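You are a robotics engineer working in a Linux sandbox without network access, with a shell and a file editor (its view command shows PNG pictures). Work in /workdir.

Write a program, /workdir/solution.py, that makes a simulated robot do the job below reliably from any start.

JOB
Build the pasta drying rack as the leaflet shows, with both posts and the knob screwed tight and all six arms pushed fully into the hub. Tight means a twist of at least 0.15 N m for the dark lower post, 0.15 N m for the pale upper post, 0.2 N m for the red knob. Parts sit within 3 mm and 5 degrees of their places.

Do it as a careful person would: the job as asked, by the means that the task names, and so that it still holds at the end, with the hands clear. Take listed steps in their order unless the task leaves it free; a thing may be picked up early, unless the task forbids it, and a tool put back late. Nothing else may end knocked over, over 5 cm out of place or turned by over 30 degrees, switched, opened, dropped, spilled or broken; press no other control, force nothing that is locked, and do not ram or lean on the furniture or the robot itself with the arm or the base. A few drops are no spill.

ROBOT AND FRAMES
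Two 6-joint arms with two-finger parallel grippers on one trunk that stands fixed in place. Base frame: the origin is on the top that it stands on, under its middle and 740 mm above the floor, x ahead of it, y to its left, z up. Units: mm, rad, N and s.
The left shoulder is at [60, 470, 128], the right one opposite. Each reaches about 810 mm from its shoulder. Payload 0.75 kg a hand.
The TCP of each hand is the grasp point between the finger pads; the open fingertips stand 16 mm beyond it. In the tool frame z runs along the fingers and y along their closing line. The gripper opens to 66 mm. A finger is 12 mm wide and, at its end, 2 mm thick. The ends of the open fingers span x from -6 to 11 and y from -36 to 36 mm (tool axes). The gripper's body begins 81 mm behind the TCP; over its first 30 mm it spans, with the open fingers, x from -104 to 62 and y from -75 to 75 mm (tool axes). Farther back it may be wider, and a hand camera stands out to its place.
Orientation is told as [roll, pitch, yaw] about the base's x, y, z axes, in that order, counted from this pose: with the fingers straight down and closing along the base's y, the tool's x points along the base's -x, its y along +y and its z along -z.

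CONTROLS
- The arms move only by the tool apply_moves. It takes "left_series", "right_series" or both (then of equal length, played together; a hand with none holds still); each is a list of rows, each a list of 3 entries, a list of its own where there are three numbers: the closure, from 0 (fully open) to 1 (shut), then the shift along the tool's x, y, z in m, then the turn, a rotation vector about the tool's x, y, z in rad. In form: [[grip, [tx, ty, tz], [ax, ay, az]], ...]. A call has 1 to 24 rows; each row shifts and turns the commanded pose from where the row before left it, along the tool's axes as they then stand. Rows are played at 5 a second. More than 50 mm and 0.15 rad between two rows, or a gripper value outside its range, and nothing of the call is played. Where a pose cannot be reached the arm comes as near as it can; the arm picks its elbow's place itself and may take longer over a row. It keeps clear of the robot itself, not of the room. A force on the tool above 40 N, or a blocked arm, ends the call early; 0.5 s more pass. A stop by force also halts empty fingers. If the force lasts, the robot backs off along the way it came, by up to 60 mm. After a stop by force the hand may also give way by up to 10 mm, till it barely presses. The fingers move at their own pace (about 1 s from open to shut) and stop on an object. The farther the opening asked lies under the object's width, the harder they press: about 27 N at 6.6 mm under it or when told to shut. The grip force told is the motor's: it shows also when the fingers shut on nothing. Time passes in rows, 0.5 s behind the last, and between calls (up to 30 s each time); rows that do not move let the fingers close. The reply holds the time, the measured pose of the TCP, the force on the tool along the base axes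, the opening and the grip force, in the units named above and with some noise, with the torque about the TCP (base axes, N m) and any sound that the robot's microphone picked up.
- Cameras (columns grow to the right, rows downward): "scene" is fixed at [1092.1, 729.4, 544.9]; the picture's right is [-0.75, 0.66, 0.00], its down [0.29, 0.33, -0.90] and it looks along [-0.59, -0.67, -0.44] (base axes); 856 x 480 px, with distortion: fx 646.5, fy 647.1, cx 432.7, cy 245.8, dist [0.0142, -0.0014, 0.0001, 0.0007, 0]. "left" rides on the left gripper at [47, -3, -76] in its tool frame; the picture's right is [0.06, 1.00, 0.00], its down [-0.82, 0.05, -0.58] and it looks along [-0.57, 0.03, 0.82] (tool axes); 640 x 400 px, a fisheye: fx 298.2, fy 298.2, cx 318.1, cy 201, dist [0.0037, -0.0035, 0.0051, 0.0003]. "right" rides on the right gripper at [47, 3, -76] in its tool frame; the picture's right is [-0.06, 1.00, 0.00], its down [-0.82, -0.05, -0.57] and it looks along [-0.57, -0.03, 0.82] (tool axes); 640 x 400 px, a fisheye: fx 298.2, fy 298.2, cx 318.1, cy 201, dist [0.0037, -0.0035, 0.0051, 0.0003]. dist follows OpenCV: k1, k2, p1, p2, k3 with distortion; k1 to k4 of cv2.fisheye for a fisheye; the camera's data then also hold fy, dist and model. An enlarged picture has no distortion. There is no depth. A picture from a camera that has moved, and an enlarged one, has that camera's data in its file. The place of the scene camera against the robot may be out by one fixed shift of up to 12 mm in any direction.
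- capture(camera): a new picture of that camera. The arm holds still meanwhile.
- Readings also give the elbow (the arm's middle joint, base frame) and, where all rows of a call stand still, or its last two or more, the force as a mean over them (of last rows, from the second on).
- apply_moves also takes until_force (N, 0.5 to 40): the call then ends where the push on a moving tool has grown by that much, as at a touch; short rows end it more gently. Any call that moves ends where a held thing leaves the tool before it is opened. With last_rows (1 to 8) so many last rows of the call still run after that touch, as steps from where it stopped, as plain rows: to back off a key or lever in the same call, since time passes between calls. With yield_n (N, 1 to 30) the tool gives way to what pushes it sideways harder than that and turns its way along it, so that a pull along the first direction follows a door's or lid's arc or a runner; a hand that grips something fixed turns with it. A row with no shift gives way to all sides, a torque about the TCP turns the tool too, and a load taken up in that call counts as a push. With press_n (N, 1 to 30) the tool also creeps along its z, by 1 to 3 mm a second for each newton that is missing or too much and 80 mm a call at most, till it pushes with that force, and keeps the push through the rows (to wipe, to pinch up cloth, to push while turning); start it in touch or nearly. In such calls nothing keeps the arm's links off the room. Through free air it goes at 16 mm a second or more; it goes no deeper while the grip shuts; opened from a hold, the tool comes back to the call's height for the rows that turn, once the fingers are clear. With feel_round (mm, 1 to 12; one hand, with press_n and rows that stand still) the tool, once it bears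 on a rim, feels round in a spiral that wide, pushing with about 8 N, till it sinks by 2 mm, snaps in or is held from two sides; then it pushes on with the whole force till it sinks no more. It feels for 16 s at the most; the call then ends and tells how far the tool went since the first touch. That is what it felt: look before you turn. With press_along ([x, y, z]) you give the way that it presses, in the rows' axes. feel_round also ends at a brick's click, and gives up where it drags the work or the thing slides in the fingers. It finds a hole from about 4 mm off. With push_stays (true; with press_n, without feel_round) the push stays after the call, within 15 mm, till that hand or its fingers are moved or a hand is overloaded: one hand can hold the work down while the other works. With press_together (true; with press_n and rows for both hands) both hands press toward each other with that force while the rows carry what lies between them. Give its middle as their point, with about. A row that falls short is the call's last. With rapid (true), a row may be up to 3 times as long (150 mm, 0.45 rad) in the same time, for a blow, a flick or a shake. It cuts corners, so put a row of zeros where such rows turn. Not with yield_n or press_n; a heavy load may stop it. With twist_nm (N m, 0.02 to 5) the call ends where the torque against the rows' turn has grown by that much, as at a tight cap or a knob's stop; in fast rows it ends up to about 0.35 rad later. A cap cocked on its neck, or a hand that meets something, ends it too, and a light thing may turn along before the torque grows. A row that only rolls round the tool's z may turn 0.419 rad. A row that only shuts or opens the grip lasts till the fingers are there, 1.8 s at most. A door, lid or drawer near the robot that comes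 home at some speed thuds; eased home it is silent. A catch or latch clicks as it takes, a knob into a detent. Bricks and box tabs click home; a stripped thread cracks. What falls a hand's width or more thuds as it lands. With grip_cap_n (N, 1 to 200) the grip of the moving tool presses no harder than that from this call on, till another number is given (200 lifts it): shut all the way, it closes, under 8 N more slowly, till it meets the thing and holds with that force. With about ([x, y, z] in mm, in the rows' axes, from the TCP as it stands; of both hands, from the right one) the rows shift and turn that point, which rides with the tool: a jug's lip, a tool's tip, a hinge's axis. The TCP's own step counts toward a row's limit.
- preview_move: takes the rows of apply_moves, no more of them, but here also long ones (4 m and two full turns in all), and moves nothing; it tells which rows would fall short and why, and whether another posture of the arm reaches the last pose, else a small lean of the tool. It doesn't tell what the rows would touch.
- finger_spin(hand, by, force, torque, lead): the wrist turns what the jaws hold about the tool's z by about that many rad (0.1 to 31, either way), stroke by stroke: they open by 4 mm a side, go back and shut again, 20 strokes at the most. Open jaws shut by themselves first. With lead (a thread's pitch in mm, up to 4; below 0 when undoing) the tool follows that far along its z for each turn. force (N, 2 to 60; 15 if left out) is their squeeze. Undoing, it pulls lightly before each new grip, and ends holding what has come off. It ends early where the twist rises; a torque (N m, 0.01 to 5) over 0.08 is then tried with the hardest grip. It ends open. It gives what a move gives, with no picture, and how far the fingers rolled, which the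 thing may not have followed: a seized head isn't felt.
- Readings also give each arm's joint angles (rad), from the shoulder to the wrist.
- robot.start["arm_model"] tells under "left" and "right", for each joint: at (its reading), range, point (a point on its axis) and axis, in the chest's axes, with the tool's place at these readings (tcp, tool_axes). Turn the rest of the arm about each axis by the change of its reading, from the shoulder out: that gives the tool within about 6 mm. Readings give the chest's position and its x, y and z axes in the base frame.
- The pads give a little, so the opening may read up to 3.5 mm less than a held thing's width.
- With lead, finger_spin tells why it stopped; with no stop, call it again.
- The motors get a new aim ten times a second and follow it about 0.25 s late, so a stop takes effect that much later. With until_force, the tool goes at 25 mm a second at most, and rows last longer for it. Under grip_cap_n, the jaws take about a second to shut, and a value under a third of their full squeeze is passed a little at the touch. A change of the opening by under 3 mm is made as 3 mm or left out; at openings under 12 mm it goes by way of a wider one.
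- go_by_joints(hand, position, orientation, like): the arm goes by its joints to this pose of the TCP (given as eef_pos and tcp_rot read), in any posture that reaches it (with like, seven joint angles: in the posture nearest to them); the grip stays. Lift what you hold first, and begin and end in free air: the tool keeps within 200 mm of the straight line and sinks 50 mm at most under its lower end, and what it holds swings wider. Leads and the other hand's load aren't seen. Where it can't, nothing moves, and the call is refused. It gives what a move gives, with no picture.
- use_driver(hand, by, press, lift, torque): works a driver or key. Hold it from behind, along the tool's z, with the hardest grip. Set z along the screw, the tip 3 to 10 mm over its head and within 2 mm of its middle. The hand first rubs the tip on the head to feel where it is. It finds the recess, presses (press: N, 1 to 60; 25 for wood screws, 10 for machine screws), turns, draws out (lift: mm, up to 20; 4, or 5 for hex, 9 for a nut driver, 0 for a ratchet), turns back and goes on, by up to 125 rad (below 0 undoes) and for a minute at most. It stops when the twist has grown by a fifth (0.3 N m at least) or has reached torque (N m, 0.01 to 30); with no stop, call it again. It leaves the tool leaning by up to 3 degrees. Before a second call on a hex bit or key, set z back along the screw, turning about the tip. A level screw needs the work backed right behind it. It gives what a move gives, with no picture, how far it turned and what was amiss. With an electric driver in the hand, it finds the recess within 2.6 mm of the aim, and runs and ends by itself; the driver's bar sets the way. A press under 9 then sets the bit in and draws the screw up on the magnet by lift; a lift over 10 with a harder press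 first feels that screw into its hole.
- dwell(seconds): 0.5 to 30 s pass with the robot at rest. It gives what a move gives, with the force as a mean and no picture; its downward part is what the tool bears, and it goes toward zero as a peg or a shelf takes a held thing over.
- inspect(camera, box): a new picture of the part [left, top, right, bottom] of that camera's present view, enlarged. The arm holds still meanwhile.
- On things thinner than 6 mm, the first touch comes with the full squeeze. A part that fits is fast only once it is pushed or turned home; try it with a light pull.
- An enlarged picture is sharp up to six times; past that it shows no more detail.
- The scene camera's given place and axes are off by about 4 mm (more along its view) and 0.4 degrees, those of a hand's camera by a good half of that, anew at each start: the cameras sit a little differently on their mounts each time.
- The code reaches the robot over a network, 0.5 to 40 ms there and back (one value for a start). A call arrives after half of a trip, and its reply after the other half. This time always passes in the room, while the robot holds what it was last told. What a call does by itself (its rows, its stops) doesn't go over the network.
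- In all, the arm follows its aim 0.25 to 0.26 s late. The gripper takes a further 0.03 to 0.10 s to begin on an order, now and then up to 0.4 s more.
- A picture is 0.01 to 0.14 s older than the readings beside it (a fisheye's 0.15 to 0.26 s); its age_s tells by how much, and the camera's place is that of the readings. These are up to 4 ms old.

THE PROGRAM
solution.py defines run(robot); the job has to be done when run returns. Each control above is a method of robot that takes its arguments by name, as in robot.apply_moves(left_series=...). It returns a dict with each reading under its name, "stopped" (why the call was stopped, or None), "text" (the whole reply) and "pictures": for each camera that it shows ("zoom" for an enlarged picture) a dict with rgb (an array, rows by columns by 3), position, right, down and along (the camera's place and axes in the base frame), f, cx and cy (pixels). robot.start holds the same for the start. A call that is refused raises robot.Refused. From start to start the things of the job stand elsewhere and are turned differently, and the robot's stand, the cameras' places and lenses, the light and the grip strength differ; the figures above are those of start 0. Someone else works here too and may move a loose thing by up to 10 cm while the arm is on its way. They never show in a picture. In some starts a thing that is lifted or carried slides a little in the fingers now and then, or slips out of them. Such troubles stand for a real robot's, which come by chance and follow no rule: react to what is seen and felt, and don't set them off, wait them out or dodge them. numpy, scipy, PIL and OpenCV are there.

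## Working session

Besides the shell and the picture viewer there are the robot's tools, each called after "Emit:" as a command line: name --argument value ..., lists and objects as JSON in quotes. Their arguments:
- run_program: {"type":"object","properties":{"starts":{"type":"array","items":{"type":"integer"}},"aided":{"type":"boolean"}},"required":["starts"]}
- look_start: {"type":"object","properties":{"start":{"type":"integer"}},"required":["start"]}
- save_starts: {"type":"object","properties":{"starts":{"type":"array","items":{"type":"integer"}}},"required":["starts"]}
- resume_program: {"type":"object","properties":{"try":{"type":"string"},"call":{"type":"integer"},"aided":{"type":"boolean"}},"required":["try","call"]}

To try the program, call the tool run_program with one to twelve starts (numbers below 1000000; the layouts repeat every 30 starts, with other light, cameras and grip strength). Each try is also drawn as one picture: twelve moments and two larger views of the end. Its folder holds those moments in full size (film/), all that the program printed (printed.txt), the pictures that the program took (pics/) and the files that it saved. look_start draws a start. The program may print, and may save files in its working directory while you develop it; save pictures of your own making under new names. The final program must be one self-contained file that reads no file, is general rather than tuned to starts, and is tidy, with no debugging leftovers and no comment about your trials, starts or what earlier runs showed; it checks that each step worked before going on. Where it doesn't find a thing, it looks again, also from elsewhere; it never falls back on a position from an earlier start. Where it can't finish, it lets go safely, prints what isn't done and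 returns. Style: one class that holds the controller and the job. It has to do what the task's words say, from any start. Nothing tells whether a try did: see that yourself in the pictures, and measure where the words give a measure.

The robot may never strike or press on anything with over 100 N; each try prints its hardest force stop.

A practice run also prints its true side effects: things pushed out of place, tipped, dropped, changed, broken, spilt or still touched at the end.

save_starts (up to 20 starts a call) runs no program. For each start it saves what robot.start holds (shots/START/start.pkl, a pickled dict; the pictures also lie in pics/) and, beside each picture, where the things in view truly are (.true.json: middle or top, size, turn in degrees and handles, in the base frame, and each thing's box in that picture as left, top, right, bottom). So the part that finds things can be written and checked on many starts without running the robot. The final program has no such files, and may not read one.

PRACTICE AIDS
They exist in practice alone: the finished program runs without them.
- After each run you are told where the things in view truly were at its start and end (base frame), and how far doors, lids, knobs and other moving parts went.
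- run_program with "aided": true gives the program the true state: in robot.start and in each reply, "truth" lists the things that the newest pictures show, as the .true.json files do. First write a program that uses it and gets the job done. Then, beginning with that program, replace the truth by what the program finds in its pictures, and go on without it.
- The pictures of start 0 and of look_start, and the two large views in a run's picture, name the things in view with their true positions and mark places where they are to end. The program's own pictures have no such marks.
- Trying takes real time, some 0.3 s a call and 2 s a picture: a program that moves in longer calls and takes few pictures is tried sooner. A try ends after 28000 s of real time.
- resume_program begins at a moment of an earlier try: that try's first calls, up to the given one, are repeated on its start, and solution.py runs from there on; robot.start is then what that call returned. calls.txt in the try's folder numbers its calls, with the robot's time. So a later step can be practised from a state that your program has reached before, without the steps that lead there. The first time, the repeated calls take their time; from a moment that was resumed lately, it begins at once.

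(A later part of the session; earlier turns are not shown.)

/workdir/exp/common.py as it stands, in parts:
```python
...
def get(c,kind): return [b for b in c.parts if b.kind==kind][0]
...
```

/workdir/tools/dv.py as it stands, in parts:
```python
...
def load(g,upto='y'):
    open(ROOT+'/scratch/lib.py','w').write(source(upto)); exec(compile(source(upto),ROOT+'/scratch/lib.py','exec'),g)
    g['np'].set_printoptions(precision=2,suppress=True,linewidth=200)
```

Emit:
run_program --starts '[30,34,36,37,42,45,46,48,49,41,38,43]' --aided true

```text
start 30: the program ran to its end; ended at 2651 s after 1500 calls; force stops 1, the hardest at 40 N; side effects: none; picture: runs/028_start30/film.png
truly, at the start (base frame, mm): marble foot middle [563.0, 69.0, 19.0], turned -149.0 degrees; six-sided hub middle [469.0, -221.0, 23.0], turned 98.0 degrees; wooden arm middle [521.0, 338.0, 23.0], turned 90.0 degrees; wooden arm middle [556.0, -254.0, 23.0], turned 98.0 degrees; wooden arm middle [571.0, 338.0, 23.0], turned 90.0 degrees; wooden arm middle [605.0, -247.0, 23.0], turned 98.0 degrees; wooden arm middle [621.0, 338.0, 23.0], turned 90.0 degrees; wooden arm middle [655.0, -240.0, 23.0], turned 98.0 degrees; dark lower post middle [478.0, -321.0, 62.0], turned 98.0 degrees; pale upper post middle [407.0, 370.0, 20.0], turned -91.0 degrees; red knob middle [353.0, 332.0, 17.0], turned -30.0 degrees; pasta drying rack leaflet middle [218.0, 25.0, 133.0], turned 93.0 degrees; blue parts tray middle [524.0, 338.0, 12.0], turned 90.0 degrees
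truly, at the end (base frame, mm): marble foot middle [402.0, -19.0, 19.0], turned 15.0 degrees; six-sided hub middle [402.0, -19.0, 232.0], turned 103.0 degrees; wooden arm middle [480.0, -44.0, 226.0], turned -18.0 degrees; wooden arm middle [323.0, 5.0, 226.0], turned -17.0 degrees; wooden arm middle [461.0, 37.0, 226.0], turned 44.0 degrees; wooden arm middle [342.0, -75.0, 227.0], turned 43.0 degrees; wooden arm middle [381.0, 72.0, 229.0], turned 103.0 degrees; wooden arm middle [371.0, -45.0, 30.0], turned 136.0 degrees; dark lower post middle [402.0, -19.0, 81.0], turned -118.0 degrees; pale upper post middle [402.0, -19.0, 193.0], turned 31.0 degrees; red knob middle [402.0, -19.0, 267.0], turned -94.0 degrees; blue parts tray middle [526.0, 339.0, 12.0], turned 90.0 degrees
truly, parts that move: brown carton back bottom flap turns from 90 (shut) to 0 (open) degrees: 0 at the start, 0 to 0 on the way, 0 at the end; brown carton right bottom flap turns from 90 (shut) to 0 (open) degrees: -0 at the start, -0 to -0 on the way, -0 at the end; brown carton back wall turns from 90 (shut) to 0 (open) degrees: 178 at the start, 178 to 178 on the way, 178 at the end; brown carton front bottom flap turns from 90 (shut) to 0 (open) degrees: 0 at the start, 0 to 0 on the way, 0 at the end; brown carton left bottom flap turns from 90 (shut) to 0 (open) degrees: 0 at the start, 0 to 0 on the way, 0 at the end; brown carton left wall turns from 90 (shut) to 0 (open) degrees: 2 at the start, 2 to 2 on the way, 2 at the end
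Stopped, as the wooden arm cannot be picked up. Not fitted: arms 5 and 6.

start 34: the program ran to its end; ended at 2048 s after 1102 calls; force stops 0; side effects: none; picture: runs/028_start34/film.png
truly, at the start (base frame, mm): marble foot middle [474.0, -37.0, 19.0], turned 23.0 degrees; six-sided hub middle [479.0, -295.0, 23.0], turned 76.0 degrees; wooden arm middle [507.0, 284.0, 23.0], turned 99.0 degrees; wooden arm middle [548.0, -358.0, 23.0], turned 76.0 degrees; wooden arm middle [556.0, 292.0, 23.0], turned 99.0 degrees; wooden arm middle [596.0, -369.0, 23.0], turned 76.0 degrees; wooden arm middle [605.0, 300.0, 23.0], turned 99.0 degrees; wooden arm middle [645.0, -381.0, 23.0], turned 76.0 degrees; dark lower post middle [451.0, -391.0, 62.0], turned 76.0 degrees; pale upper post middle [335.0, 314.0, 17.0], turned 119.0 degrees; red knob middle [450.0, 347.0, 22.0], turned 39.0 degrees; blue parts tray middle [510.0, 285.0, 12.0], turned 99.0 degrees; pasta drying rack leaflet middle [239.0, -33.0, 133.0], turned 91.0 degrees; blue parts tray middle [551.0, -358.0, 12.0], turned 76.0 degrees; red tape gun middle [428.0, 265.0, -221.0], turned -180.0 degrees
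truly, at the end (base frame, mm): marble foot middle [464.0, 37.0, 19.0], turned -112.0 degrees; six-sided hub middle [464.0, 37.0, 232.0], turned 164.0 degrees; wooden arm middle [522.0, 94.0, 227.0], turned 44.0 degrees; wooden arm middle [406.0, -21.0, 228.0], turned 45.0 degrees; wooden arm middle [442.0, 128.0, 229.0], turned 104.0 degrees; wooden arm middle [442.0, 1.0, 30.0], turned 141.0 degrees; wooden arm middle [606.0, 300.0, 23.0], turned 99.0 degrees; wooden arm middle [646.0, -381.0, 23.0], turned 77.0 degrees; dark lower post middle [464.0, 37.0, 81.0], turned -105.0 degrees; pale upper post middle [464.0, 37.0, 193.0], turned -72.0 degrees; red knob middle [464.0, 37.0, 267.0], turned -163.0 degrees; blue parts tray middle [553.0, -359.0, 12.0], turned 77.0 degrees; blue parts tray middle [511.0, 285.0, 12.0], turned 99.0 degrees
truly, parts that move: brown carton back bottom flap turns from 90 (shut) to 0 (open) degrees: 0 at the start, 0 to 0 on the way, 0 at the end; brown carton front bottom flap turns from 90 (shut) to 0 (open) degrees: 0 at the start, 0 to 0 on the way, 0 at the end; brown carton left bottom flap turns from 90 (shut) to 0 (open) degrees: 0 at the start, 0 to 0 on the way, 0 at the end; brown carton right bottom flap turns from 90 (shut) to 0 (open) degrees: -0 at the start, -0 to -0 on the way, -0 at the end
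Stopped, as the wooden arm cannot be picked up. Not fitted: arms 3 and 4, arms 5 and 6.

start 36: the program ran to its end; ended at 1921 s after 957 calls; force stops 0; side effects: secapastas arm on the floor; picture: runs/028_start36/film.png
truly, at the start (base frame, mm): marble foot middle [495.0, -66.0, 19.0], turned -79.0 degrees; six-sided hub middle [464.0, -289.0, 23.0], turned 64.0 degrees; wooden arm middle [533.0, 260.0, 23.0], turned 93.0 degrees; wooden arm middle [518.0, -364.0, 23.0], turned 64.0 degrees; wooden arm middle [583.0, 262.0, 23.0], turned 93.0 degrees; wooden arm middle [563.0, -386.0, 23.0], turned 64.0 degrees; wooden arm middle [633.0, 265.0, 23.0], turned 93.0 degrees; wooden arm middle [608.0, -407.0, 23.0], turned 64.0 degrees; dark lower post middle [416.0, -376.0, 62.0], turned 64.0 degrees; pale upper post middle [425.0, 234.0, 20.0], turned -71.0 degrees; red knob middle [364.0, 336.0, 17.0], turned -89.0 degrees; pasta drying rack leaflet middle [198.0, -113.0, 133.0], turned 84.0 degrees; blue parts tray middle [537.0, 260.0, 12.0], turned 93.0 degrees; blue parts tray middle [521.0, -366.0, 12.0], turned 64.0 degrees
truly, at the end (base frame, mm): marble foot middle [421.0, -23.0, 19.0], turned -81.0 degrees; six-sided hub middle [421.0, -23.0, 232.0], turned -21.0 degrees; wooden arm middle [405.0, 69.0, 228.0], turned 100.0 degrees; wooden arm middle [583.0, 262.0, 23.0], turned 93.0 degrees; wooden arm middle [562.0, -386.0, 23.0], turned 64.0 degrees; wooden arm middle [633.0, 265.0, 23.0], turned 93.0 degrees; wooden arm middle [607.0, -408.0, 23.0], turned 64.0 degrees; dark lower post middle [421.0, -23.0, 81.0], turned 28.0 degrees; pale upper post middle [421.0, -23.0, 193.0], turned 66.0 degrees; red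 knob middle [421.0, -23.0, 267.0], turned -42.0 degrees; blue parts tray middle [520.0, -366.0, 12.0], turned 64.0 degrees; blue parts tray middle [537.0, 260.0, 12.0], turned 93.0 degrees; pasta drying rack leaflet middle [198.0, -113.0, 133.0], turned 84.0 degrees
Stopped, as the wooden arm cannot be picked up. Not fitted: arms 1 and 2, arms 3 and 4, arms 5 and 6.

start 37: the program ran to its end; ended at 2002 s after 1017 calls; force stops 0; side effects: none; picture: runs/028_start37/film.png
truly, at the start (base frame, mm): marble foot middle [624.0, -35.0, 19.0], turned -90.0 degrees; six-sided hub middle [434.0, -316.0, 23.0], turned 73.0 degrees; wooden arm middle [494.0, 297.0, 23.0], turned 98.0 degrees; wooden arm middle [498.0, -383.0, 23.0], turned 73.0 degrees; wooden arm middle [544.0, 304.0, 23.0], turned 98.0 degrees; wooden arm middle [546.0, -398.0, 23.0], turned 73.0 degrees; wooden arm middle [593.0, 311.0, 23.0], turned 98.0 degrees; wooden arm middle [594.0, -412.0, 23.0], turned 73.0 degrees; dark lower post middle [400.0, -410.0, 62.0], turned 73.0 degrees; pale upper post middle [379.0, 346.0, 74.0], turned 71.0 degrees; red knob middle [385.0, 236.0, 22.0], turned -154.0 degrees; blue parts tray middle [498.0, 297.0, 12.0], turned 98.0 degrees; blue parts tray middle [502.0, -384.0, 12.0], turned 73.0 degrees; pasta drying rack leaflet middle [198.0, -139.0, 133.0], turned 97.0 degrees
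truly, at the end (base frame, mm): marble foot middle [406.0, 1.0, 19.0], turned 150.0 degrees; six-sided hub middle [407.0, 1.0, 232.0], turned -16.0 degrees; wooden arm middle [465.0, 58.0, 227.0], turned 44.0 degrees; wooden arm middle [320.0, 43.0, 6.0], turned 60.0 degrees; wooden arm middle [548.0, -398.0, 23.0], turned 73.0 degrees; wooden arm middle [593.0, 311.0, 23.0], turned 98.0 degrees; wooden arm middle [595.0, -413.0, 23.0], turned 73.0 degrees; dark lower post middle [406.0, 1.0, 81.0], turned 43.0 degrees; pale upper post middle [406.0, 1.0, 193.0], turned -102.0 degrees; red knob middle [406.0, 1.0, 267.0], turned 24.0 degrees; blue parts tray middle [504.0, -384.0, 12.0], turned 73.0 degrees; blue parts tray middle [498.0, 297.0, 12.0], turned 98.0 degrees; pasta drying rack leaflet middle [198.0, -139.0, 133.0], turned 97.0 degrees
Stopped, as the wooden arm cannot be picked up. Not fitted: arms 3 and 4, arms 5 and 6.

start 42: the program ran to its end; ended at 2219 s after 1180 calls; force stops 0; side effects: none; picture: runs/028_start42/film.png
truly, at the start (base frame, mm): marble foot middle [517.0, 56.0, 19.0], turned -103.0 degrees; six-sided hub middle [482.0, -208.0, 23.0], turned 96.0 degrees; wooden arm middle [527.0, 349.0, 23.0], turned 81.0 degrees; wooden arm middle [568.0, -245.0, 23.0], turned 96.0 degrees; wooden arm middle [576.0, 341.0, 23.0], turned 81.0 degrees; wooden arm middle [618.0, -239.0, 23.0], turned 96.0 degrees; wooden arm middle [626.0, 332.0, 23.0], turned 81.0 degrees; wooden arm middle [667.0, -234.0, 23.0], turned 96.0 degrees; dark lower post middle [488.0, -308.0, 62.0], turned 96.0 degrees; pale upper post middle [481.0, 406.0, 20.0], turned -143.0 degrees; red knob middle [459.0, 312.0, 22.0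], turned 66.0 degrees; blue parts tray middle [531.0, 348.0, 12.0], turned 81.0 degrees; pasta drying rack leaflet middle [211.0, -63.0, 133.0], turned 98.0 degrees
truly, at the end (base frame, mm): marble foot middle [431.0, 20.0, 19.0], turned 119.0 degrees; six-sided hub middle [431.0, 20.0, 232.0], turned 46.0 degrees; wooden arm middle [487.0, 80.0, 227.0], turned 47.0 degrees; wooden arm middle [376.0, -41.0, 228.0], turned 47.0 degrees; wooden arm middle [404.0, 109.0, 226.0], turned 108.0 degrees; wooden arm middle [334.0, -119.0, 6.0], turned 108.0 degrees; wooden arm middle [627.0, 332.0, 23.0], turned 80.0 degrees; wooden arm middle [671.0, -228.0, 23.0], turned 95.0 degrees; dark lower post middle [431.0, 20.0, 81.0], turned -179.0 degrees; pale upper post middle [431.0, 20.0, 193.0], turned 107.0 degrees; red knob middle [431.0, 20.0, 267.0], turned -146.0 degrees; blue parts tray middle [532.0, 348.0, 12.0], turned 80.0 degrees
Stopped, as the wooden arm cannot be picked up. Not fitted: arms 3 and 4, arms 5 and 6.

start 45: the program ran to its end; ended at 1015 s after 452 calls; force stops 0; side effects: none; picture: runs/028_start45/film.png
truly, at the start (base frame, mm): marble foot middle [396.0, -67.0, 19.0], turned -178.0 degrees; six-sided hub middle [428.0, -303.0, 23.0], turned 78.0 degrees; wooden arm middle [504.0, 207.0, 23.0], turned 103.0 degrees; wooden arm middle [498.0, -364.0, 23.0], turned 78.0 degrees; wooden arm middle [553.0, 218.0, 23.0], turned 103.0 degrees; wooden arm middle [546.0, -374.0, 23.0], turned 78.0 degrees; wooden arm middle [602.0, 230.0, 23.0], turned 103.0 degrees; wooden arm middle [595.0, -384.0, 23.0], turned 78.0 degrees; dark lower post middle [402.0, -399.0, 62.0], turned 78.0 degrees; pale upper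 post middle [408.0, 275.0, 20.0], turned 7.0 degrees; red knob middle [301.0, 235.0, 17.0], turned -145.0 degrees; pasta drying rack leaflet middle [185.0, -38.0, 133.0], turned 93.0 degrees; blue parts tray middle [508.0, 207.0, 12.0], turned 103.0 degrees; blue parts tray middle [501.0, -364.0, 12.0], turned 78.0 degrees
truly, at the end (base frame, mm): marble foot middle [354.0, -39.0, 19.0], turned 77.0 degrees; six-sided hub middle [428.0, -303.0, 23.0], turned 78.0 degrees; wooden arm middle [508.0, 205.0, 23.0], turned 102.0 degrees; wooden arm middle [497.0, -364.0, 23.0], turned 78.0 degrees; wooden arm middle [557.0, 216.0, 23.0], turned 102.0 degrees; wooden arm middle [546.0, -374.0, 23.0], turned 78.0 degrees; wooden arm middle [606.0, 227.0, 23.0], turned 102.0 degrees; wooden arm middle [595.0, -384.0, 23.0], turned 78.0 degrees; dark lower post middle [354.0, -39.0, 81.0], turned -6.0 degrees; pale upper post middle [354.0, -39.0, 193.0], turned -37.0 degrees; red knob middle [301.0, 235.0, 17.0], turned -145.0 degrees; blue parts tray middle [501.0, -364.0, 12.0], turned 78.0 degrees
Stopped, as the fingers have lost the part that they were turning. Not fitted: the pale post, the hub, the knob, arms 1 and 2, arms 3 and 4, arms 5 and 6.

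start 46: the program ran to its end; ended at 2585 s after 1529 calls; force stops 0; side effects: none; picture: runs/028_start46/film.png
truly, at the start (base frame, mm): marble foot middle [504.0, 34.0, 19.0], turned 118.0 degrees; six-sided hub middle [484.0, -201.0, 23.0], turned 85.0 degrees; wooden arm middle [552.0, 368.0, 23.0], turned 86.0 degrees; wooden arm middle [561.0, -253.0, 23.0], turned 85.0 degrees; wooden arm middle [602.0, 364.0, 23.0], turned 86.0 degrees; wooden arm middle [611.0, -257.0, 23.0], turned 85.0 degrees; wooden arm middle [651.0, 360.0, 23.0], turned 86.0 degrees; wooden arm middle [660.0, -262.0, 23.0], turned 85.0 degrees; dark lower post middle [470.0, -300.0, 62.0], turned 85.0 degrees; pale upper post middle [470.0, 430.0, 74.0], turned 86.0 degrees; red knob middle [467.0, 329.0, 22.0], turned 86.0 degrees; blue parts tray middle [556.0, 368.0, 12.0], turned 86.0 degrees; pasta drying rack leaflet middle [207.0, 17.0, 133.0], turned 99.0 degrees
truly, at the end (base frame, mm): marble foot middle [457.0, 43.0, 19.0], turned -158.0 degrees; six-sided hub middle [457.0, 43.0, 232.0], turned 42.0 degrees; wooden arm middle [535.0, 18.0, 227.0], turned -17.0 degrees; wooden arm middle [379.0, 68.0, 226.0], turned -18.0 degrees; wooden arm middle [517.0, 98.0, 228.0], turned 42.0 degrees; wooden arm middle [396.0, -13.0, 226.0], turned 42.0 degrees; wooden arm middle [439.0, 123.0, 227.0], turned 102.0 degrees; wooden arm middle [475.0, -37.0, 227.0], turned 103.0 degrees; dark lower post middle [457.0, 43.0, 81.0], turned 143.0 degrees; pale upper post middle [457.0, 43.0, 193.0], turned -132.0 degrees; red knob middle [457.0, 43.0, 267.0], turned -154.0 degrees; blue parts tray middle [556.0, 368.0, 12.0], turned 86.0 degrees
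truly, parts that move: brown carton back bottom flap turns from 90 (shut) to 0 (open) degrees: 0 at the start, 0 to 0 on the way, 0 at the end; brown carton front bottom flap turns from 90 (shut) to 0 (open) degrees: 0 at the start, 0 to 0 on the way, 0 at the end; brown carton left bottom flap turns from 90 (shut) to 0 (open) degrees: 0 at the start, 0 to 0 on the way, 0 at the end; brown carton right bottom flap turns from 90 (shut) to 0 (open) degrees: -0 at the start, -0 to -0 on the way, -0 at the end
The drying rack is built.

start 48: the program ran to its end; ended at 2677 s after 1357 calls; force stops 1, the hardest at 40 N; side effects: none; picture: runs/028_start48/film.png
truly, at the start (base frame, mm): marble foot middle [492.0, 48.0, 19.0], turned -143.0 degrees; six-sided hub middle [360.0, -277.0, 23.0], turned 102.0 degrees; wooden arm middle [446.0, 296.0, 23.0], turned 86.0 degrees; wooden arm middle [448.0, -305.0, 23.0], turned 102.0 degrees; wooden arm middle [496.0, 292.0, 23.0], turned 86.0 degrees; wooden arm middle [497.0, -295.0, 23.0], turned 102.0 degrees; wooden arm middle [546.0, 289.0, 23.0], turned 86.0 degrees; wooden arm middle [546.0, -285.0, 23.0], turned 102.0 degrees; dark lower post middle [375.0, -376.0, 62.0], turned 102.0 degrees; pale upper post middle [395.0, 282.0, 20.0], turned -107.0 degrees; red knob middle [630.0, 348.0, 17.0], turned -70.0 degrees; pasta drying rack leaflet middle [163.0, 45.0, 133.0], turned 88.0 degrees; blue parts tray middle [452.0, -304.0, 12.0], turned 102.0 degrees; blue parts tray middle [450.0, 295.0, 12.0], turned 86.0 degrees
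truly, at the end (base frame, mm): marble foot middle [468.0, 17.0, 19.0], turned 50.0 degrees; six-sided hub middle [468.0, 17.0, 232.0], turned 165.0 degrees; wooden arm middle [547.0, -4.0, 228.0], turned 165.0 degrees; wooden arm middle [389.0, 38.0, 227.0], turned -15.0 degrees; wooden arm middle [527.0, 74.0, 229.0], turned 44.0 degrees; wooden arm middle [410.0, -41.0, 227.0], turned 45.0 degrees; wooden arm middle [444.0, 100.0, 227.0], turned 106.0 degrees; wooden arm middle [431.0, -14.0, 30.0], turned 142.0 degrees; dark lower post middle [468.0, 17.0, 81.0], turned 38.0 degrees; pale upper post middle [468.0, 17.0, 193.0], turned 61.0 degrees; red knob middle [468.0, 17.0, 267.0], turned 69.0 degrees; blue parts tray middle [453.0, -305.0, 12.0], turned 102.0 degrees; blue parts tray middle [453.0, 295.0, 12.0], turned 86.0 degrees
Stopped, as the wooden arm cannot be picked up. Not fitted: arms 5 and 6.

start 49: the program ran to its end; ended at 2466 s after 1421 calls; force stops 0; side effects: none; picture: runs/028_start49/film.png
truly, at the start (base frame, mm): marble foot middle [559.0, 48.0, 19.0], turned -99.0 degrees; six-sided hub middle [469.0, -219.0, 23.0], turned 92.0 degrees; wooden arm middle [530.0, 339.0, 23.0], turned 81.0 degrees; wooden arm middle [551.0, -261.0, 23.0], turned 92.0 degrees; wooden arm middle [579.0, 331.0, 23.0], turned 81.0 degrees; wooden arm middle [601.0, -260.0, 23.0], turned 92.0 degrees; wooden arm middle [628.0, 323.0, 23.0], turned 81.0 degrees; wooden arm middle [651.0, -258.0, 23.0], turned 92.0 degrees; dark lower post middle [467.0, -319.0, 62.0], turned 92.0 degrees; pale upper post middle [419.0, 377.0, 20.0], turned -1.0 degrees; red knob middle [487.0, 334.0, 22.0], turned -94.0 degrees;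 blue parts tray middle [533.0, 338.0, 12.0], turned 81.0 degrees; pasta drying rack leaflet middle [218.0, -32.0, 133.0], turned 83.0 degrees
truly, at the end (base frame, mm): marble foot middle [440.0, -20.0, 19.0], turned 154.0 degrees; six-sided hub middle [440.0, -20.0, 232.0], turned 47.0 degrees; wooden arm middle [520.0, -38.0, 226.0], turned -13.0 degrees; wooden arm middle [361.0, -1.0, 226.0], turned -13.0 degrees; wooden arm middle [496.0, 40.0, 227.0], turned 47.0 degrees; wooden arm middle [384.0, -79.0, 227.0], turned 46.0 degrees; wooden arm middle [413.0, 70.0, 225.0], turned 107.0 degrees; wooden arm middle [412.0, -52.0, 30.0], turned 157.0 degrees; dark lower post middle [440.0, -20.0, 81.0], turned 109.0 degrees; pale upper post middle [440.0, -20.0, 193.0], turned -24.0 degrees; red knob middle [440.0, -20.0, 267.0], turned 29.0 degrees; blue parts tray middle [534.0, 338.0, 12.0], turned 81.0 degrees; blue parts tray middle [558.0, -261.0, 12.0], turned 92.0 degrees
Stopped, as the wooden arm cannot be picked up. Not fitted: arms 5 and 6.

start 41: the program ran to its end; ended at 2370 s after 1346 calls; force stops 0; side effects: none; picture: runs/028_start41/film.png
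truly, at the start (base frame, mm): marble foot middle [567.0, 44.0, 19.0], turned -77.0 degrees; six-sided hub middle [427.0, -269.0, 23.0], turned 93.0 degrees; wooden arm middle [516.0, 305.0, 23.0], turned 90.0 degrees; wooden arm middle [511.0, -310.0, 23.0], turned 93.0 degrees; wooden arm middle [566.0, 305.0, 23.0], turned 90.0 degrees; wooden arm middle [561.0, -307.0, 23.0], turned 93.0 degrees; wooden arm middle [616.0, 305.0, 23.0], turned 90.0 degrees; wooden arm middle [610.0, -305.0, 23.0], turned 93.0 degrees; dark lower post middle [427.0, -369.0, 62.0], turned 93.0 degrees; pale upper post middle [354.0, 275.0, 15.0], turned -93.0 degrees; red knob middle [679.0, 380.0, 17.0], turned -15.0 degrees; pasta drying rack leaflet middle [203.0, 92.0, 133.0], turned 95.0 degrees; blue parts tray middle [520.0, 305.0, 12.0], turned 90.0 degrees; blue parts tray middle [514.0, -310.0, 12.0], turned 93.0 degrees
truly, at the end (base frame, mm): marble foot middle [448.0, 56.0, 19.0], turned 82.0 degrees; six-sided hub middle [448.0, 56.0, 232.0], turned -77.0 degrees; wooden arm middle [526.0, 33.0, 226.0], turned -17.0 degrees; wooden arm middle [370.0, 80.0, 226.0], turned -17.0 degrees; wooden arm middle [508.0, 112.0, 227.0], turned 43.0 degrees; wooden arm middle [387.0, 0.0, 227.0], turned 43.0 degrees; wooden arm middle [430.0, 136.0, 227.0], turned 102.0 degrees; wooden arm middle [466.0, -23.0, 227.0], turned 103.0 degrees; dark lower post middle [448.0, 56.0, 81.0], turned -151.0 degrees; pale upper post middle [448.0, 56.0, 193.0], turned -8.0 degrees; red knob middle [448.0, 56.0, 267.0], turned -153.0 degrees; blue parts tray middle [516.0, -310.0, 12.0], turned 93.0 degrees; blue parts tray middle [536.0, 325.0, 12.0], turned 92.0 degrees
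The drying rack is built.

start 38: the program ran to its end; ended at 2499 s after 1378 calls; force stops 0; side effects: none; picture: runs/028_start38/film.png
truly, at the start (base frame, mm): marble foot middle [462.0, 71.0, 19.0], turned -40.0 degrees; six-sided hub middle [431.0, -204.0, 23.0], turned 70.0 degrees; wooden arm middle [501.0, 340.0, 23.0], turned 95.0 degrees; wooden arm middle [492.0, -274.0, 23.0], turned 70.0 degrees; wooden arm middle [550.0, 345.0, 23.0], turned 95.0 degrees; wooden arm middle [539.0, -291.0, 23.0], turned 70.0 degrees; wooden arm middle [600.0, 349.0, 23.0], turned 95.0 degrees; wooden arm middle [586.0, -308.0, 23.0], turned 70.0 degrees; dark lower post middle [393.0, -297.0, 62.0], turned 70.0 degrees; pale upper post middle [427.0, 411.0, 20.0], turned -94.0 degrees; red knob middle [420.0, 317.0, 22.0], turned 107.0 degrees; blue parts tray middle [504.0, 340.0, 12.0], turned 95.0 degrees; blue parts tray middle [496.0, -276.0, 12.0], turned 70.0 degrees
truly, at the end (base frame, mm): marble foot middle [430.0, 22.0, 19.0], turned 119.0 degrees; six-sided hub middle [430.0, 22.0, 232.0], turned 47.0 degrees; wooden arm middle [510.0, 5.0, 227.0], turned -12.0 degrees; wooden arm middle [351.0, 40.0, 227.0], turned -13.0 degrees; wooden arm middle [485.0, 82.0, 226.0], turned 47.0 degrees; wooden arm middle [374.0, -38.0, 227.0], turned 47.0 degrees; wooden arm middle [403.0, 112.0, 227.0], turned 107.0 degrees; wooden arm middle [457.0, -70.0, 24.0], turned 108.0 degrees; dark lower post middle [430.0, 22.0, 81.0], turned 39.0 degrees; pale upper post middle [430.0, 22.0, 193.0], turned -14.0 degrees; red knob middle [430.0, 22.0, 267.0], turned 56.0 degrees; blue parts tray middle [505.0, 340.0, 12.0], turned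 95.0 degrees; blue parts tray middle [496.0, -276.0, 12.0], turned 70.0 degrees
truly, parts that move: brown carton back bottom flap turns from 90 (shut) to 0 (open) degrees: 0 at the start, 0 to 0 on the way, 0 at the end; brown carton right bottom flap turns from 90 (shut) to 0 (open) degrees: -0 at the start, -0 to -0 on the way, -0 at the end; brown carton front bottom flap turns from 90 (shut) to 0 (open) degrees: 0 at the start, 0 to 0 on the way, 0 at the end; brown carton left bottom flap turns from 90 (shut) to 0 (open) degrees: 0 at the start, 0 to 0 on the way, 0 at the end
Stopped, as the wooden arm cannot be picked up. Not fitted: arms 5 and 6.

start 43: the program ran to its end; ended at 2547 s after 1414 calls; force stops 0; side effects: none; picture: runs/028_start43/film.png
truly, at the start (base frame, mm): marble foot middle [483.0, 112.0, 19.0], turned 170.0 degrees; six-sided hub middle [458.0, -209.0, 23.0], turned 97.0 degrees; wooden arm middle [512.0, 359.0, 23.0], turned 91.0 degrees; wooden arm middle [544.0, -244.0, 23.0], turned 97.0 degrees; wooden arm middle [562.0, 360.0, 23.0], turned 91.0 degrees; wooden arm middle [594.0, -239.0, 23.0], turned 97.0 degrees; wooden arm middle [612.0, 360.0, 23.0], turned 91.0 degrees; wooden arm middle [644.0, -233.0, 23.0], turned 97.0 degrees; dark lower post middle [465.0, -309.0, 62.0], turned 97.0 degrees; pale upper post middle [433.0, 446.0, 74.0], turned 72.0 degrees; red knob middle [300.0, 396.0, 17.0], turned 81.0 degrees; blue parts tray middle [516.0, 359.0, 12.0], turned 91.0 degrees; blue parts tray middle [548.0, -244.0, 12.0], turned 97.0 degrees; pasta drying rack leaflet middle [174.0, 121.0, 133.0], turned 89.0 degrees
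truly, at the end (base frame, mm): marble foot middle [450.0, 90.0, 19.0], turned -25.0 degrees; six-sided hub middle [450.0, 91.0, 232.0], turned -76.0 degrees; wooden arm middle [529.0, 68.0, 227.0], turned -16.0 degrees; wooden arm middle [447.0, -40.0, 6.0], turned 9.0 degrees; wooden arm middle [508.0, 148.0, 228.0], turned 44.0 degrees; wooden arm middle [371.0, 113.0, 226.0], turned -16.0 degrees; wooden arm middle [612.0, 360.0, 23.0], turned 91.0 degrees; wooden arm middle [643.0, -233.0, 23.0], turned 97.0 degrees; dark lower post middle [450.0, 90.0, 81.0], turned -126.0 degrees; pale upper post middle [450.0, 90.0, 193.0], turned -164.0 degrees; red knob middle [450.0, 90.0, 267.0], turned -86.0 degrees; blue parts tray middle [516.0, 359.0, 12.0], turned 91.0 degrees; pasta drying rack leaflet middle [174.0, 121.0, 133.0], turned 89.0 degrees
Stopped, as the hub or a wooden arm at it is not seen where it should be. Not fitted: arms 3 and 4, arms 5 and 6.
```

```bash
cd /workdir
cat scratch/catch.py; for s in 30 34 36 37 42 45 46 48 49 41 38 43; do echo == $s; grep -a -E "^\[[0-9]+\] +(TROUBLE|TEXT|NEVER)" runs/028_start$s/log.txt | cut -c1-100 | awk '!seen[$2 $3 $4 $5 $6 $7 $8]++' | head -8; done
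```

```text
import re,sys,glob,numpy as np
run=sys.argv[1]
for f in sorted(glob.glob('/workdir/runs/%s_start*/log.txt'%run)):
    L=open(f).read().split('\n'); T=[]; out=[]
    for i,l in enumerate(L):
        m=re.match(r'\[(\d+)\] try (\w+) (\d) (\S+) wiggle (\S+) roll (\S+) \[(.*?)\] \[(.*?)\]',l)
        if m: T.append((int(m[1]),m[2],float(m[4]),float(m[5]),np.array(m[7].split(),float),np.array(m[8].split(),float)))
        m=re.match(r'\[(\d+)\] CAUGHT (\d+) (\w+) \d az (\S+) \S+ rho (\S+)',l)
        if m:
            az=np.radians(float(m[4])); w=np.array([np.cos(az),np.sin(az),0]); a,b,c=T[-3:]
            fell=any('thud' in x or 'did not stay' in x for x in L[i:i+8])
            out.append('%s%d n%d %.1f/%.1f/%.1f hub%+.1f/%+.1f%s'%(m[3][0],int(m[1]),len(T),a[4][2],b[4][2],c[4][2],-(b[5]-a[5])@w,-(c[5]-a[5])@w,' FELL' if fell else '')); T=[]
    print(f.split('/')[-2][9:],' | '.join(out))
== 30
[331] TROUBLE add_to_rack the right arm was stopped Traceback (most recent call last):
[702] TROUBLE straighten a wooden arm does not stand straight Traceback (most recent call last):
[845]   TEXT ['heard: thud']
[947] TROUBLE fit_pair the hub or a wooden arm at it is not seen where it should be Traceback (most 
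[1207] TROUBLE fit_pair a wooden arm did not stay in its hole Traceback (most recent call last):
[1266] TROUBLE fit_pair the wooden arm cannot be picked up Traceback (most recent call last):
== 34
[344] TROUBLE add_to_rack the left arm was stopped on its way Traceback (most recent call last):
[927]   TEXT ['heard: thud']
[933] TROUBLE fit_pair a wooden arm did not stay in its hole Traceback (most recent call last):
[966] TROUBLE fit_pair the wooden arm cannot be picked up Traceback (most recent call last):
== 36
[620]   TEXT ['heard: thud']
[621]   TEXT ['heard: thud, thud']
[626] TROUBLE fit_pair a wooden arm did not stay in its hole Traceback (most recent call last):
[672] TROUBLE fit_pair the wooden arm is not to be found Traceback (most recent call last):
[854] TROUBLE fit_pair the wooden arm cannot be picked up 
== 37
[861]   TEXT ['heard: thud']
[867] TROUBLE fit_pair a wooden arm did not stay in its hole Traceback (most recent call last):
[896] TROUBLE fit_pair the wooden arm cannot be picked up Traceback (most recent call last):
== 42
[128] TROUBLE add_to_rack the lower post is not seen over its stud Traceback (most recent call last)
[183] TROUBLE add_to_rack the lower post did not stay on its stud 
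[998]   TEXT ['heard: thud']
[1004] TROUBLE fit_pair a wooden arm did not stay in its hole Traceback (most recent call last):
[1037] TROUBLE fit_pair the wooden arm cannot be picked up Traceback (most recent call last):
== 45
[313] TROUBLE add_to_rack the fingers have lost the part that they were turning Traceback (most rece
[372] TROUBLE add_to_rack the left arm was stopped on its way 
== 46
[715]   TEXT ['heard: thud']
[721] TROUBLE fit_pair a wooden arm did not stay in its hole Traceback (most recent call last):
== 48
[1044]   TEXT ['heard: thud']
[1120] TROUBLE fit_pair a wooden arm did not stay in its hole Traceback (most recent call last):
[1215] TROUBLE fit_pair the wooden arm cannot be picked up Traceback (most recent call last):
== 49
[1170]   TEXT ['heard: thud']
[1176] TROUBLE fit_pair a wooden arm did not stay in its hole Traceback (most recent call last):
[1221] TROUBLE fit_pair the wooden arm cannot be picked up Traceback (most recent call last):
== 41
[329] TROUBLE add_to_rack the hub cannot be brought to its place as it is held Traceback (most recen
[760]   TEXT ['heard: thud']
[766] TROUBLE fit_pair a wooden arm did not stay in its hole Traceback (most recent call last):
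== 38
[622]   TEXT ['heard: thud']
[628] TROUBLE fit_pair a wooden arm did not stay in its hole Traceback (most recent call last):
[1242] TROUBLE fit_pair the wooden arm cannot be picked up Traceback (most recent call last):
== 43
[310] TROUBLE add_to_rack the left arm was stopped on its way Traceback (most recent call last):
[382] TROUBLE add_to_rack the hub cannot be brought to its place as it is held Traceback (most recen
[705]   TEXT ['heard: thud']
[711] TROUBLE fit_pair a wooden arm did not stay in its hole Traceback (most recent call last):
[857] TROUBLE fit_pair the wooden arm cannot be picked up Traceback (most recent call last):
[1172] TROUBLE fit_pair a wooden arm slipped out of the fingers Traceback (most recent call last):
[1273] TROUBLE straighten a wooden arm does not stand straight Traceback (most recent call last):
[1332] TROUBLE straighten the hub or a wooden arm at it is not seen where it should be Traceback (mo
```

```bash
cd /workdir; cat > scratch/catch3.py <<'E'
import re,sys,glob,numpy as np
run=sys.argv[1]; only=len(sys.argv)>2
for f in sorted(glob.glob('/workdir/runs/%s_start*/log.txt'%run)):
    L=open(f,errors='ignore').read().split('\n'); T=[]
    for i,l in enumerate(L):
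        m=re.match(r'\[(\d+)\] try (\w+) (\d) (\S+) wiggle (\S+) roll (\S+) \[(.*?)\] \[(.*?)\]',l)
        if m: T.append((int(m[1]),m[2],float(m[4]),float(m[5]),np.array(m[7].split(),float),np.array(m[8].split(),float),m[6]))
        m=re.match(r'\[(\d+)\] CAUGHT (\d+) (\w+) \d az (\S+) \S+ rho (\S+)',l)
        if m:
            az=np.radians(float(m[4])); w=np.array([np.cos(az),np.sin(az),0])
            fell=any('thud' in x or 'did not stay' in x for x in L[i:i+8])
            k=max(j for j,t in enumerate(T) if t[2]==13.5); h0=T[max(k-1,0)][5]
            if fell or not only: print(f.split('/')[-2][9:],m[3][0],m[1],'n%d tw%s roll%s'%(len(T),m[2],T[-1][6]),' '.join('%.1f>%.1f(%+.1f)'%(t[2],t[4][2],(t[5]-h0)@w) for t in T[max(k-1,0):]),'FELL' if fell else '')
            T=[]
E
python3 scratch/catch3.py 028
```

```text
30 l 570 n3 tw0 roll0 5.5>5.2(+0.0) 13.5>6.2(-2.1) -1.9>6.4(+2.1) 
30 r 612 n3 tw0 roll0 5.5>4.2(+0.0) 13.5>5.8(-5.4) -5.6>4.3(+2.6) 
30 l 800 n3 tw0 roll0 5.5>4.9(+0.0) 13.5>6.7(-4.3) -3.6>6.1(+2.2) 
30 r 906 n13 tw1 roll27 5.5>6.7(+0.0) 13.5>11.7(-0.1) 6.4>12.0(+1.7) 4.4>11.7(+3.0) 
30 l 1010 n5 tw1 roll-54 8.0>8.4(+0.0) 13.5>14.5(+0.2) 8.7>15.0(+3.2) 
30 l 1147 n3 tw0 roll0 5.5>4.6(+0.0) 13.5>6.0(-4.7) -4.6>5.4(+2.7) 
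30 r 1199 n4 tw0 roll0 5.5>5.9(+0.0) 13.5>6.0(-1.8) -1.8>5.8(+0.8) -2.0>5.6(+2.5) FELL
34 l 694 n19 tw5 roll-27 5.5>3.3(+0.0) 13.5>11.3(+0.1) 5.6>11.4(+0.7) 3.6>11.2(+1.2) 1.6>11.1(+3.1) 
34 r 740 n3 tw0 roll0 5.5>5.7(+0.0) 13.5>6.4(-2.6) -2.2>5.6(+3.1) 
34 l 880 n4 tw0 roll0 5.5>4.9(+0.0) 13.5>6.6(-4.4) -3.8>5.8(+1.2) -1.4>5.9(+5.5) 
34 r 925 n4 tw0 roll0 5.5>5.4(+0.0) 13.5>6.6(-1.8) -1.3>6.7(+1.1) -1.4>6.2(+3.1) FELL
36 l 573 n3 tw0 roll0 5.5>3.9(+0.0) 13.5>5.6(-4.2) -4.6>5.7(+2.5) 
36 r 618 n4 tw0 roll0 5.5>6.0(+0.0) 13.5>7.5(-1.5) -0.0>7.8(+0.7) -0.5>7.6(+3.2) FELL
37 l 685 n9 tw2 roll0 5.5>5.3(+0.0) 13.5>5.7(-4.5) -4.8>4.6(+2.3) 
37 r 723 n3 tw0 roll0 5.5>4.6(+0.0) 13.5>5.9(-2.2) -2.3>6.3(+1.6) 
37 l 859 n3 tw0 roll0 5.5>3.6(+0.0) 13.5>5.6(-4.9) -5.3>5.0(+2.9) FELL
38 l 573 n3 tw0 roll0 5.5>5.6(+0.0) 13.5>6.6(-2.4) -1.7>7.2(+2.6) 
38 r 620 n4 tw0 roll0 5.5>4.4(+0.0) 13.5>6.6(-2.7) -2.1>6.5(+1.2) -1.4>6.2(+3.7) FELL
38 r 738 n12 tw1 roll54 9.7>12.5(+0.0) 13.5>16.6(-0.3) 12.7>18.6(+0.2) 10.7>18.4(+0.4) 8.7>18.2(+1.9) 
38 l 881 n3 tw0 roll0 5.5>4.3(+0.0) 13.5>5.7(-3.4) -3.6>6.0(+2.5) 
38 r 991 n13 tw1 roll0 5.5>4.9(+0.0) 13.5>6.0(-3.4) -3.4>6.1(+1.4) -2.0>6.4(+2.5) 
38 l 1144 n4 tw0 roll0 5.5>4.9(+0.0) 13.5>5.5(-4.0) -4.5>5.5(+1.2) -2.5>5.7(+5.3) 
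38 r 1201 n5 tw0 roll0 5.5>4.0(+0.0) 13.5>6.5(-0.3) 0.2>7.0(+0.4) -1.5>5.8(+3.9) FELL
41 l 563 n3 tw0 roll0 5.5>5.0(+0.0) 13.5>6.5(-2.0) -1.4>6.6(+1.6) 
41 r 613 n4 tw0 roll0 5.5>4.0(+0.0) 13.5>6.3(-3.1) -2.9>5.2(+1.2) -1.7>5.8(+2.8) 
41 l 758 n3 tw0 roll0 5.5>6.6(+0.0) 13.5>6.6(-3.2) -2.6>6.5(+1.8) FELL
41 l 811 n3 tw0 roll0 5.5>5.3(+0.0) 13.5>6.9(-2.9) -2.0>7.5(+4.2) 
41 r 991 n28 tw5 roll0 5.5>3.8(+0.0) 13.5>4.6(-2.3) -3.7>4.8(+0.8) -3.4>4.5(+1.6) 
41 l 1135 n4 tw0 roll0 5.5>4.2(+0.0) 13.5>6.8(-3.8) -3.0>7.1(+1.4) -1.2>7.3(+5.0) FELL
41 l 1214 n3 tw0 roll0 5.5>5.7(+0.0) 13.5>7.4(-4.1) -2.8>7.2(+2.1) 
41 r 1264 n3 tw0 roll0 5.5>3.4(+0.0) 13.5>5.1(-3.1) -4.0>5.3(+1.5) 
42 l 753 n3 tw0 roll0 5.5>5.6(+0.0) 13.5>6.6(-3.5) -2.9>6.0(+2.2) 
42 r 802 n4 tw0 roll0 5.5>5.0(+0.0) 13.5>4.9(-2.7) -3.9>4.7(+1.7) 
42 l 937 n3 tw0 roll0 5.5>5.1(+0.0) 13.5>6.2(-4.9) -4.7>5.3(+1.8) 
42 r 996 n5 tw0 roll0 5.5>5.4(+0.0) 13.5>7.2(-1.0) 0.1>7.4(+0.4) -0.8>7.3(+1.9) FELL
43 l 647 n3 tw0 roll0 5.5>5.0(+0.0) 13.5>6.5(-3.5) -2.9>6.8(+1.6) 
43 r 703 n5 tw0 roll0 5.5>6.1(+0.0) 13.5>6.0(-2.8) -2.7>6.4(+0.9) -2.0>5.2(+5.2) FELL
43 r 903 n3 tw0 roll0 5.5>5.0(+0.0) 13.5>6.4(-2.5) -2.1>7.0(+2.9) FELL
43 r 971 n4 tw0 roll6 5.5>6.2(+0.0) 13.5>6.8(-2.5) -1.7>7.9(+1.6) 
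43 l 1122 n5 tw1 roll-54 8.2>8.8(+0.0) 13.5>14.7(+0.2) 7.7>13.4(+2.6) 
46 l 713 n16 tw3 roll0 5.5>6.4(+0.0) 13.5>6.4(-2.4) -2.0>6.6(+0.1) -1.6>6.7(+3.9) FELL
46 l 790 n5 tw1 roll-54 5.8>5.2(+0.0) 13.5>11.9(-0.0) 4.8>10.8(+1.3) 
46 r 834 n3 tw0 roll0 5.5>4.0(+0.0) 13.5>6.6(-3.7) -3.1>6.1(+2.0) FELL
46 r 909 n5 tw1 roll57 7.0>7.8(+0.0) 13.5>14.7(-0.1) 9.7>15.4(+1.8) 
46 l 1048 n3 tw0 roll0 5.5>5.8(+0.0) 13.5>6.9(-3.6) -2.7>6.5(+2.8) FELL
46 r 1103 n4 tw0 roll0 5.5>3.7(+0.0) 13.5>6.9(-0.4) 0.5>6.7(+0.6) -1.1>6.1(+3.5) FELL
46 l 1173 n3 tw0 roll-27 5.5>3.5(+0.0) 13.5>14.1(+0.8) 8.4>14.8(+5.8) 
46 r 1242 n5 tw0 roll27 5.5>6.0(+0.0) 13.5>12.8(-0.2) 5.8>11.2(+0.5) 3.8>11.3(+1.8) 
46 l 1387 n3 tw0 roll0 5.5>3.8(+0.0) 13.5>6.8(-3.3) -2.5>7.5(+2.9) 
46 r 1440 n3 tw0 roll0 5.5>3.6(+0.0) 13.5>6.6(+0.0) 0.6>6.6(+2.2) 
48 l 586 n4 tw0 roll0 5.5>3.8(+0.0) 13.5>6.1(-0.5) -0.5>6.2(+0.4) -1.9>6.1(+1.9) 
48 r 663 n12 tw3 roll27 5.5>6.4(+0.0) 13.5>14.4(+0.2) 8.4>14.4(+2.5) 
48 l 816 n5 tw0 roll0 5.5>6.4(+0.0) 13.5>6.8(-3.4) -2.6>6.5(+2.0) 
48 r 865 n4 tw0 roll0 5.5>3.5(+0.0) 13.5>6.8(+0.0) 0.8>6.9(+1.1) -1.2>6.7(+2.9) 
48 l 1042 n3 tw0 roll0 5.5>6.0(+0.0) 13.5>6.6(-2.5) -1.9>6.6(+2.6) FELL
48 r 1112 n9 tw1 roll0 5.5>4.8(+0.0) 13.5>6.3(-2.9) -2.6>6.5(+0.3) -1.7>6.0(+0.4) -3.7>5.9(+1.6) FELL
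48 l 1184 n5 tw1 roll-54 9.7>11.7(+0.0) 13.5>12.9(-0.4) 9.0>15.0(+1.4) 
49 l 566 n3 tw0 roll-27 5.5>5.0(+0.0) 13.5>12.1(-0.1) 7.4>13.9(+4.3) 
49 r 663 n14 tw2 roll0 5.5>5.1(+0.0) 13.5>7.0(-1.5) -0.5>6.6(+1.4) -0.9>6.1(+1.9) 
49 l 797 n3 tw0 roll0 5.5>4.4(+0.0) 13.5>6.3(-4.0) -3.7>7.2(+4.2) 
49 r 929 n18 tw3 roll0 5.5>4.0(+0.0) 13.5>6.4(-1.5) -1.0>6.3(+1.2) -1.6>6.2(+2.2) 
49 l 1118 n3 tw0 roll0 5.5>4.6(+0.0) 13.5>7.2(-3.8) -2.6>8.8(+3.6) 
49 r 1168 n5 tw0 roll0 5.5>4.4(+0.0) 13.5>6.2(-1.2) -1.0>6.3(+0.3) -1.8>6.1(+0.7) -3.8>5.9(+1.7) FELL
```

```bash
cd /workdir; cat > scratch/catch4.py <<'E'
import re,sys,glob,pickle,numpy as np
np.set_printoptions(precision=1,suppress=True,linewidth=220)
run=sys.argv[1]; starts=sys.argv[2:]
for s in starts:
    f='/workdir/runs/%s_start%s/'%(run,s); L=open(f+'log.txt',errors='ignore').read().split('\n'); R={d['n']:d for d in pickle.load(open(f+'log.pkl','rb'))}; T=[]
    for i,l in enumerate(L):
        m=re.match(r'\[(\d+)\] try (\w+) (\d) (\S+) wiggle (\S+) roll (\S+) \[(.*?)\] \[(.*?)\]',l)
        if m: T.append((int(m[1]),float(m[4]),np.array(m[7].split(),float)))
        m=re.match(r'\[(\d+)\] CAUGHT (\d+) (\w+) \d az (\S+) \S+ rho (\S+)',l)
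        if m and T[-1][2][2]<9:
            n=int(m[1]); a=m[3]; az=np.radians(float(m[4])); w=np.array([np.cos(az),np.sin(az),0]); B=np.array([w,np.cross([0,0,1],w),[0,0,1]])
            fell=any('thud' in x or 'did not stay' in x for x in L[i:i+8])
            k=max(j for j,t in enumerate(T) if t[1]==13.5); n0=T[k-1][0]; p0=np.array(R[n0][a+'_eef_pos']); out=[]
            for j in range(n0,n+3):
                d=R[j]
                if j==n0 or d['call']=='apply_moves': out.append('p%s F%s'%(B@(np.array(d[a+'_eef_pos'])-p0),(B@np.array(d.get(a+'_mean force',d[a+'_ft_force']))).round(0).astype(int)))
            print(s,a[0],n,'FELL' if fell else 'ok  ','tip',T[-1][2][:2],' | '.join(out[1:]).replace('  ',' ').replace('[ ','['))
        if m: T=[]
E
python3 scratch/catch4.py 028 46 41 38 34 | cut -c1-260; echo; for d in runs/026_start*; do echo -n "$(basename $d | cut -c10-):$(grep -a -c CAUGHT $d/log.txt)/$(grep -a -c 'thud' $d/log.txt) "; done; echo; grep -a -B12 -A3 thud runs/026_start8/log.txt | grep -v look | cut -c1-160
```

```text
0:4/0 10:0/0 11:2/0 14:2/0 16:6/0 17:2/0 19:0/0 2:2/0 3:0/0 5:2/0 8:5/1 9:2/0 
[817] grasp arm ('right', np.float64(0.9), np.int64(12), np.float64(36.0), 110, array([-10.16,   0.  ,   5.79]), array([-0.35, -0.  , -0.94]))
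[851] try right 4 5 roll 0 [-0.15 -1.32  4.53] [392.38   2.2  214.74]
[854] try right 4 13.50 roll 0 [ 0.14 -1.84  6.32] [391.65   5.   215.12]
[854] CAUGHT right 4 az -77 twist 0 rho 0
[856]   TEXT ['heard: thud']
[861] TROUBLE fit_pair a wooden arm did not stay in its hole Traceback (most recent call last):Traceback (most recent call last):
  File "/workdir/scratch/catch4.py", line 13, in <module>
    k=max(j for j,t in enumerate(T) if t[1]==13.5); n0=T[k-1][0]; p0=np.array(R[n0][a+'_eef_pos']); out=[]
                                                                              ~~~~~^^^^^^^^^^^^^^
KeyError: 'left_eef_pos'
```

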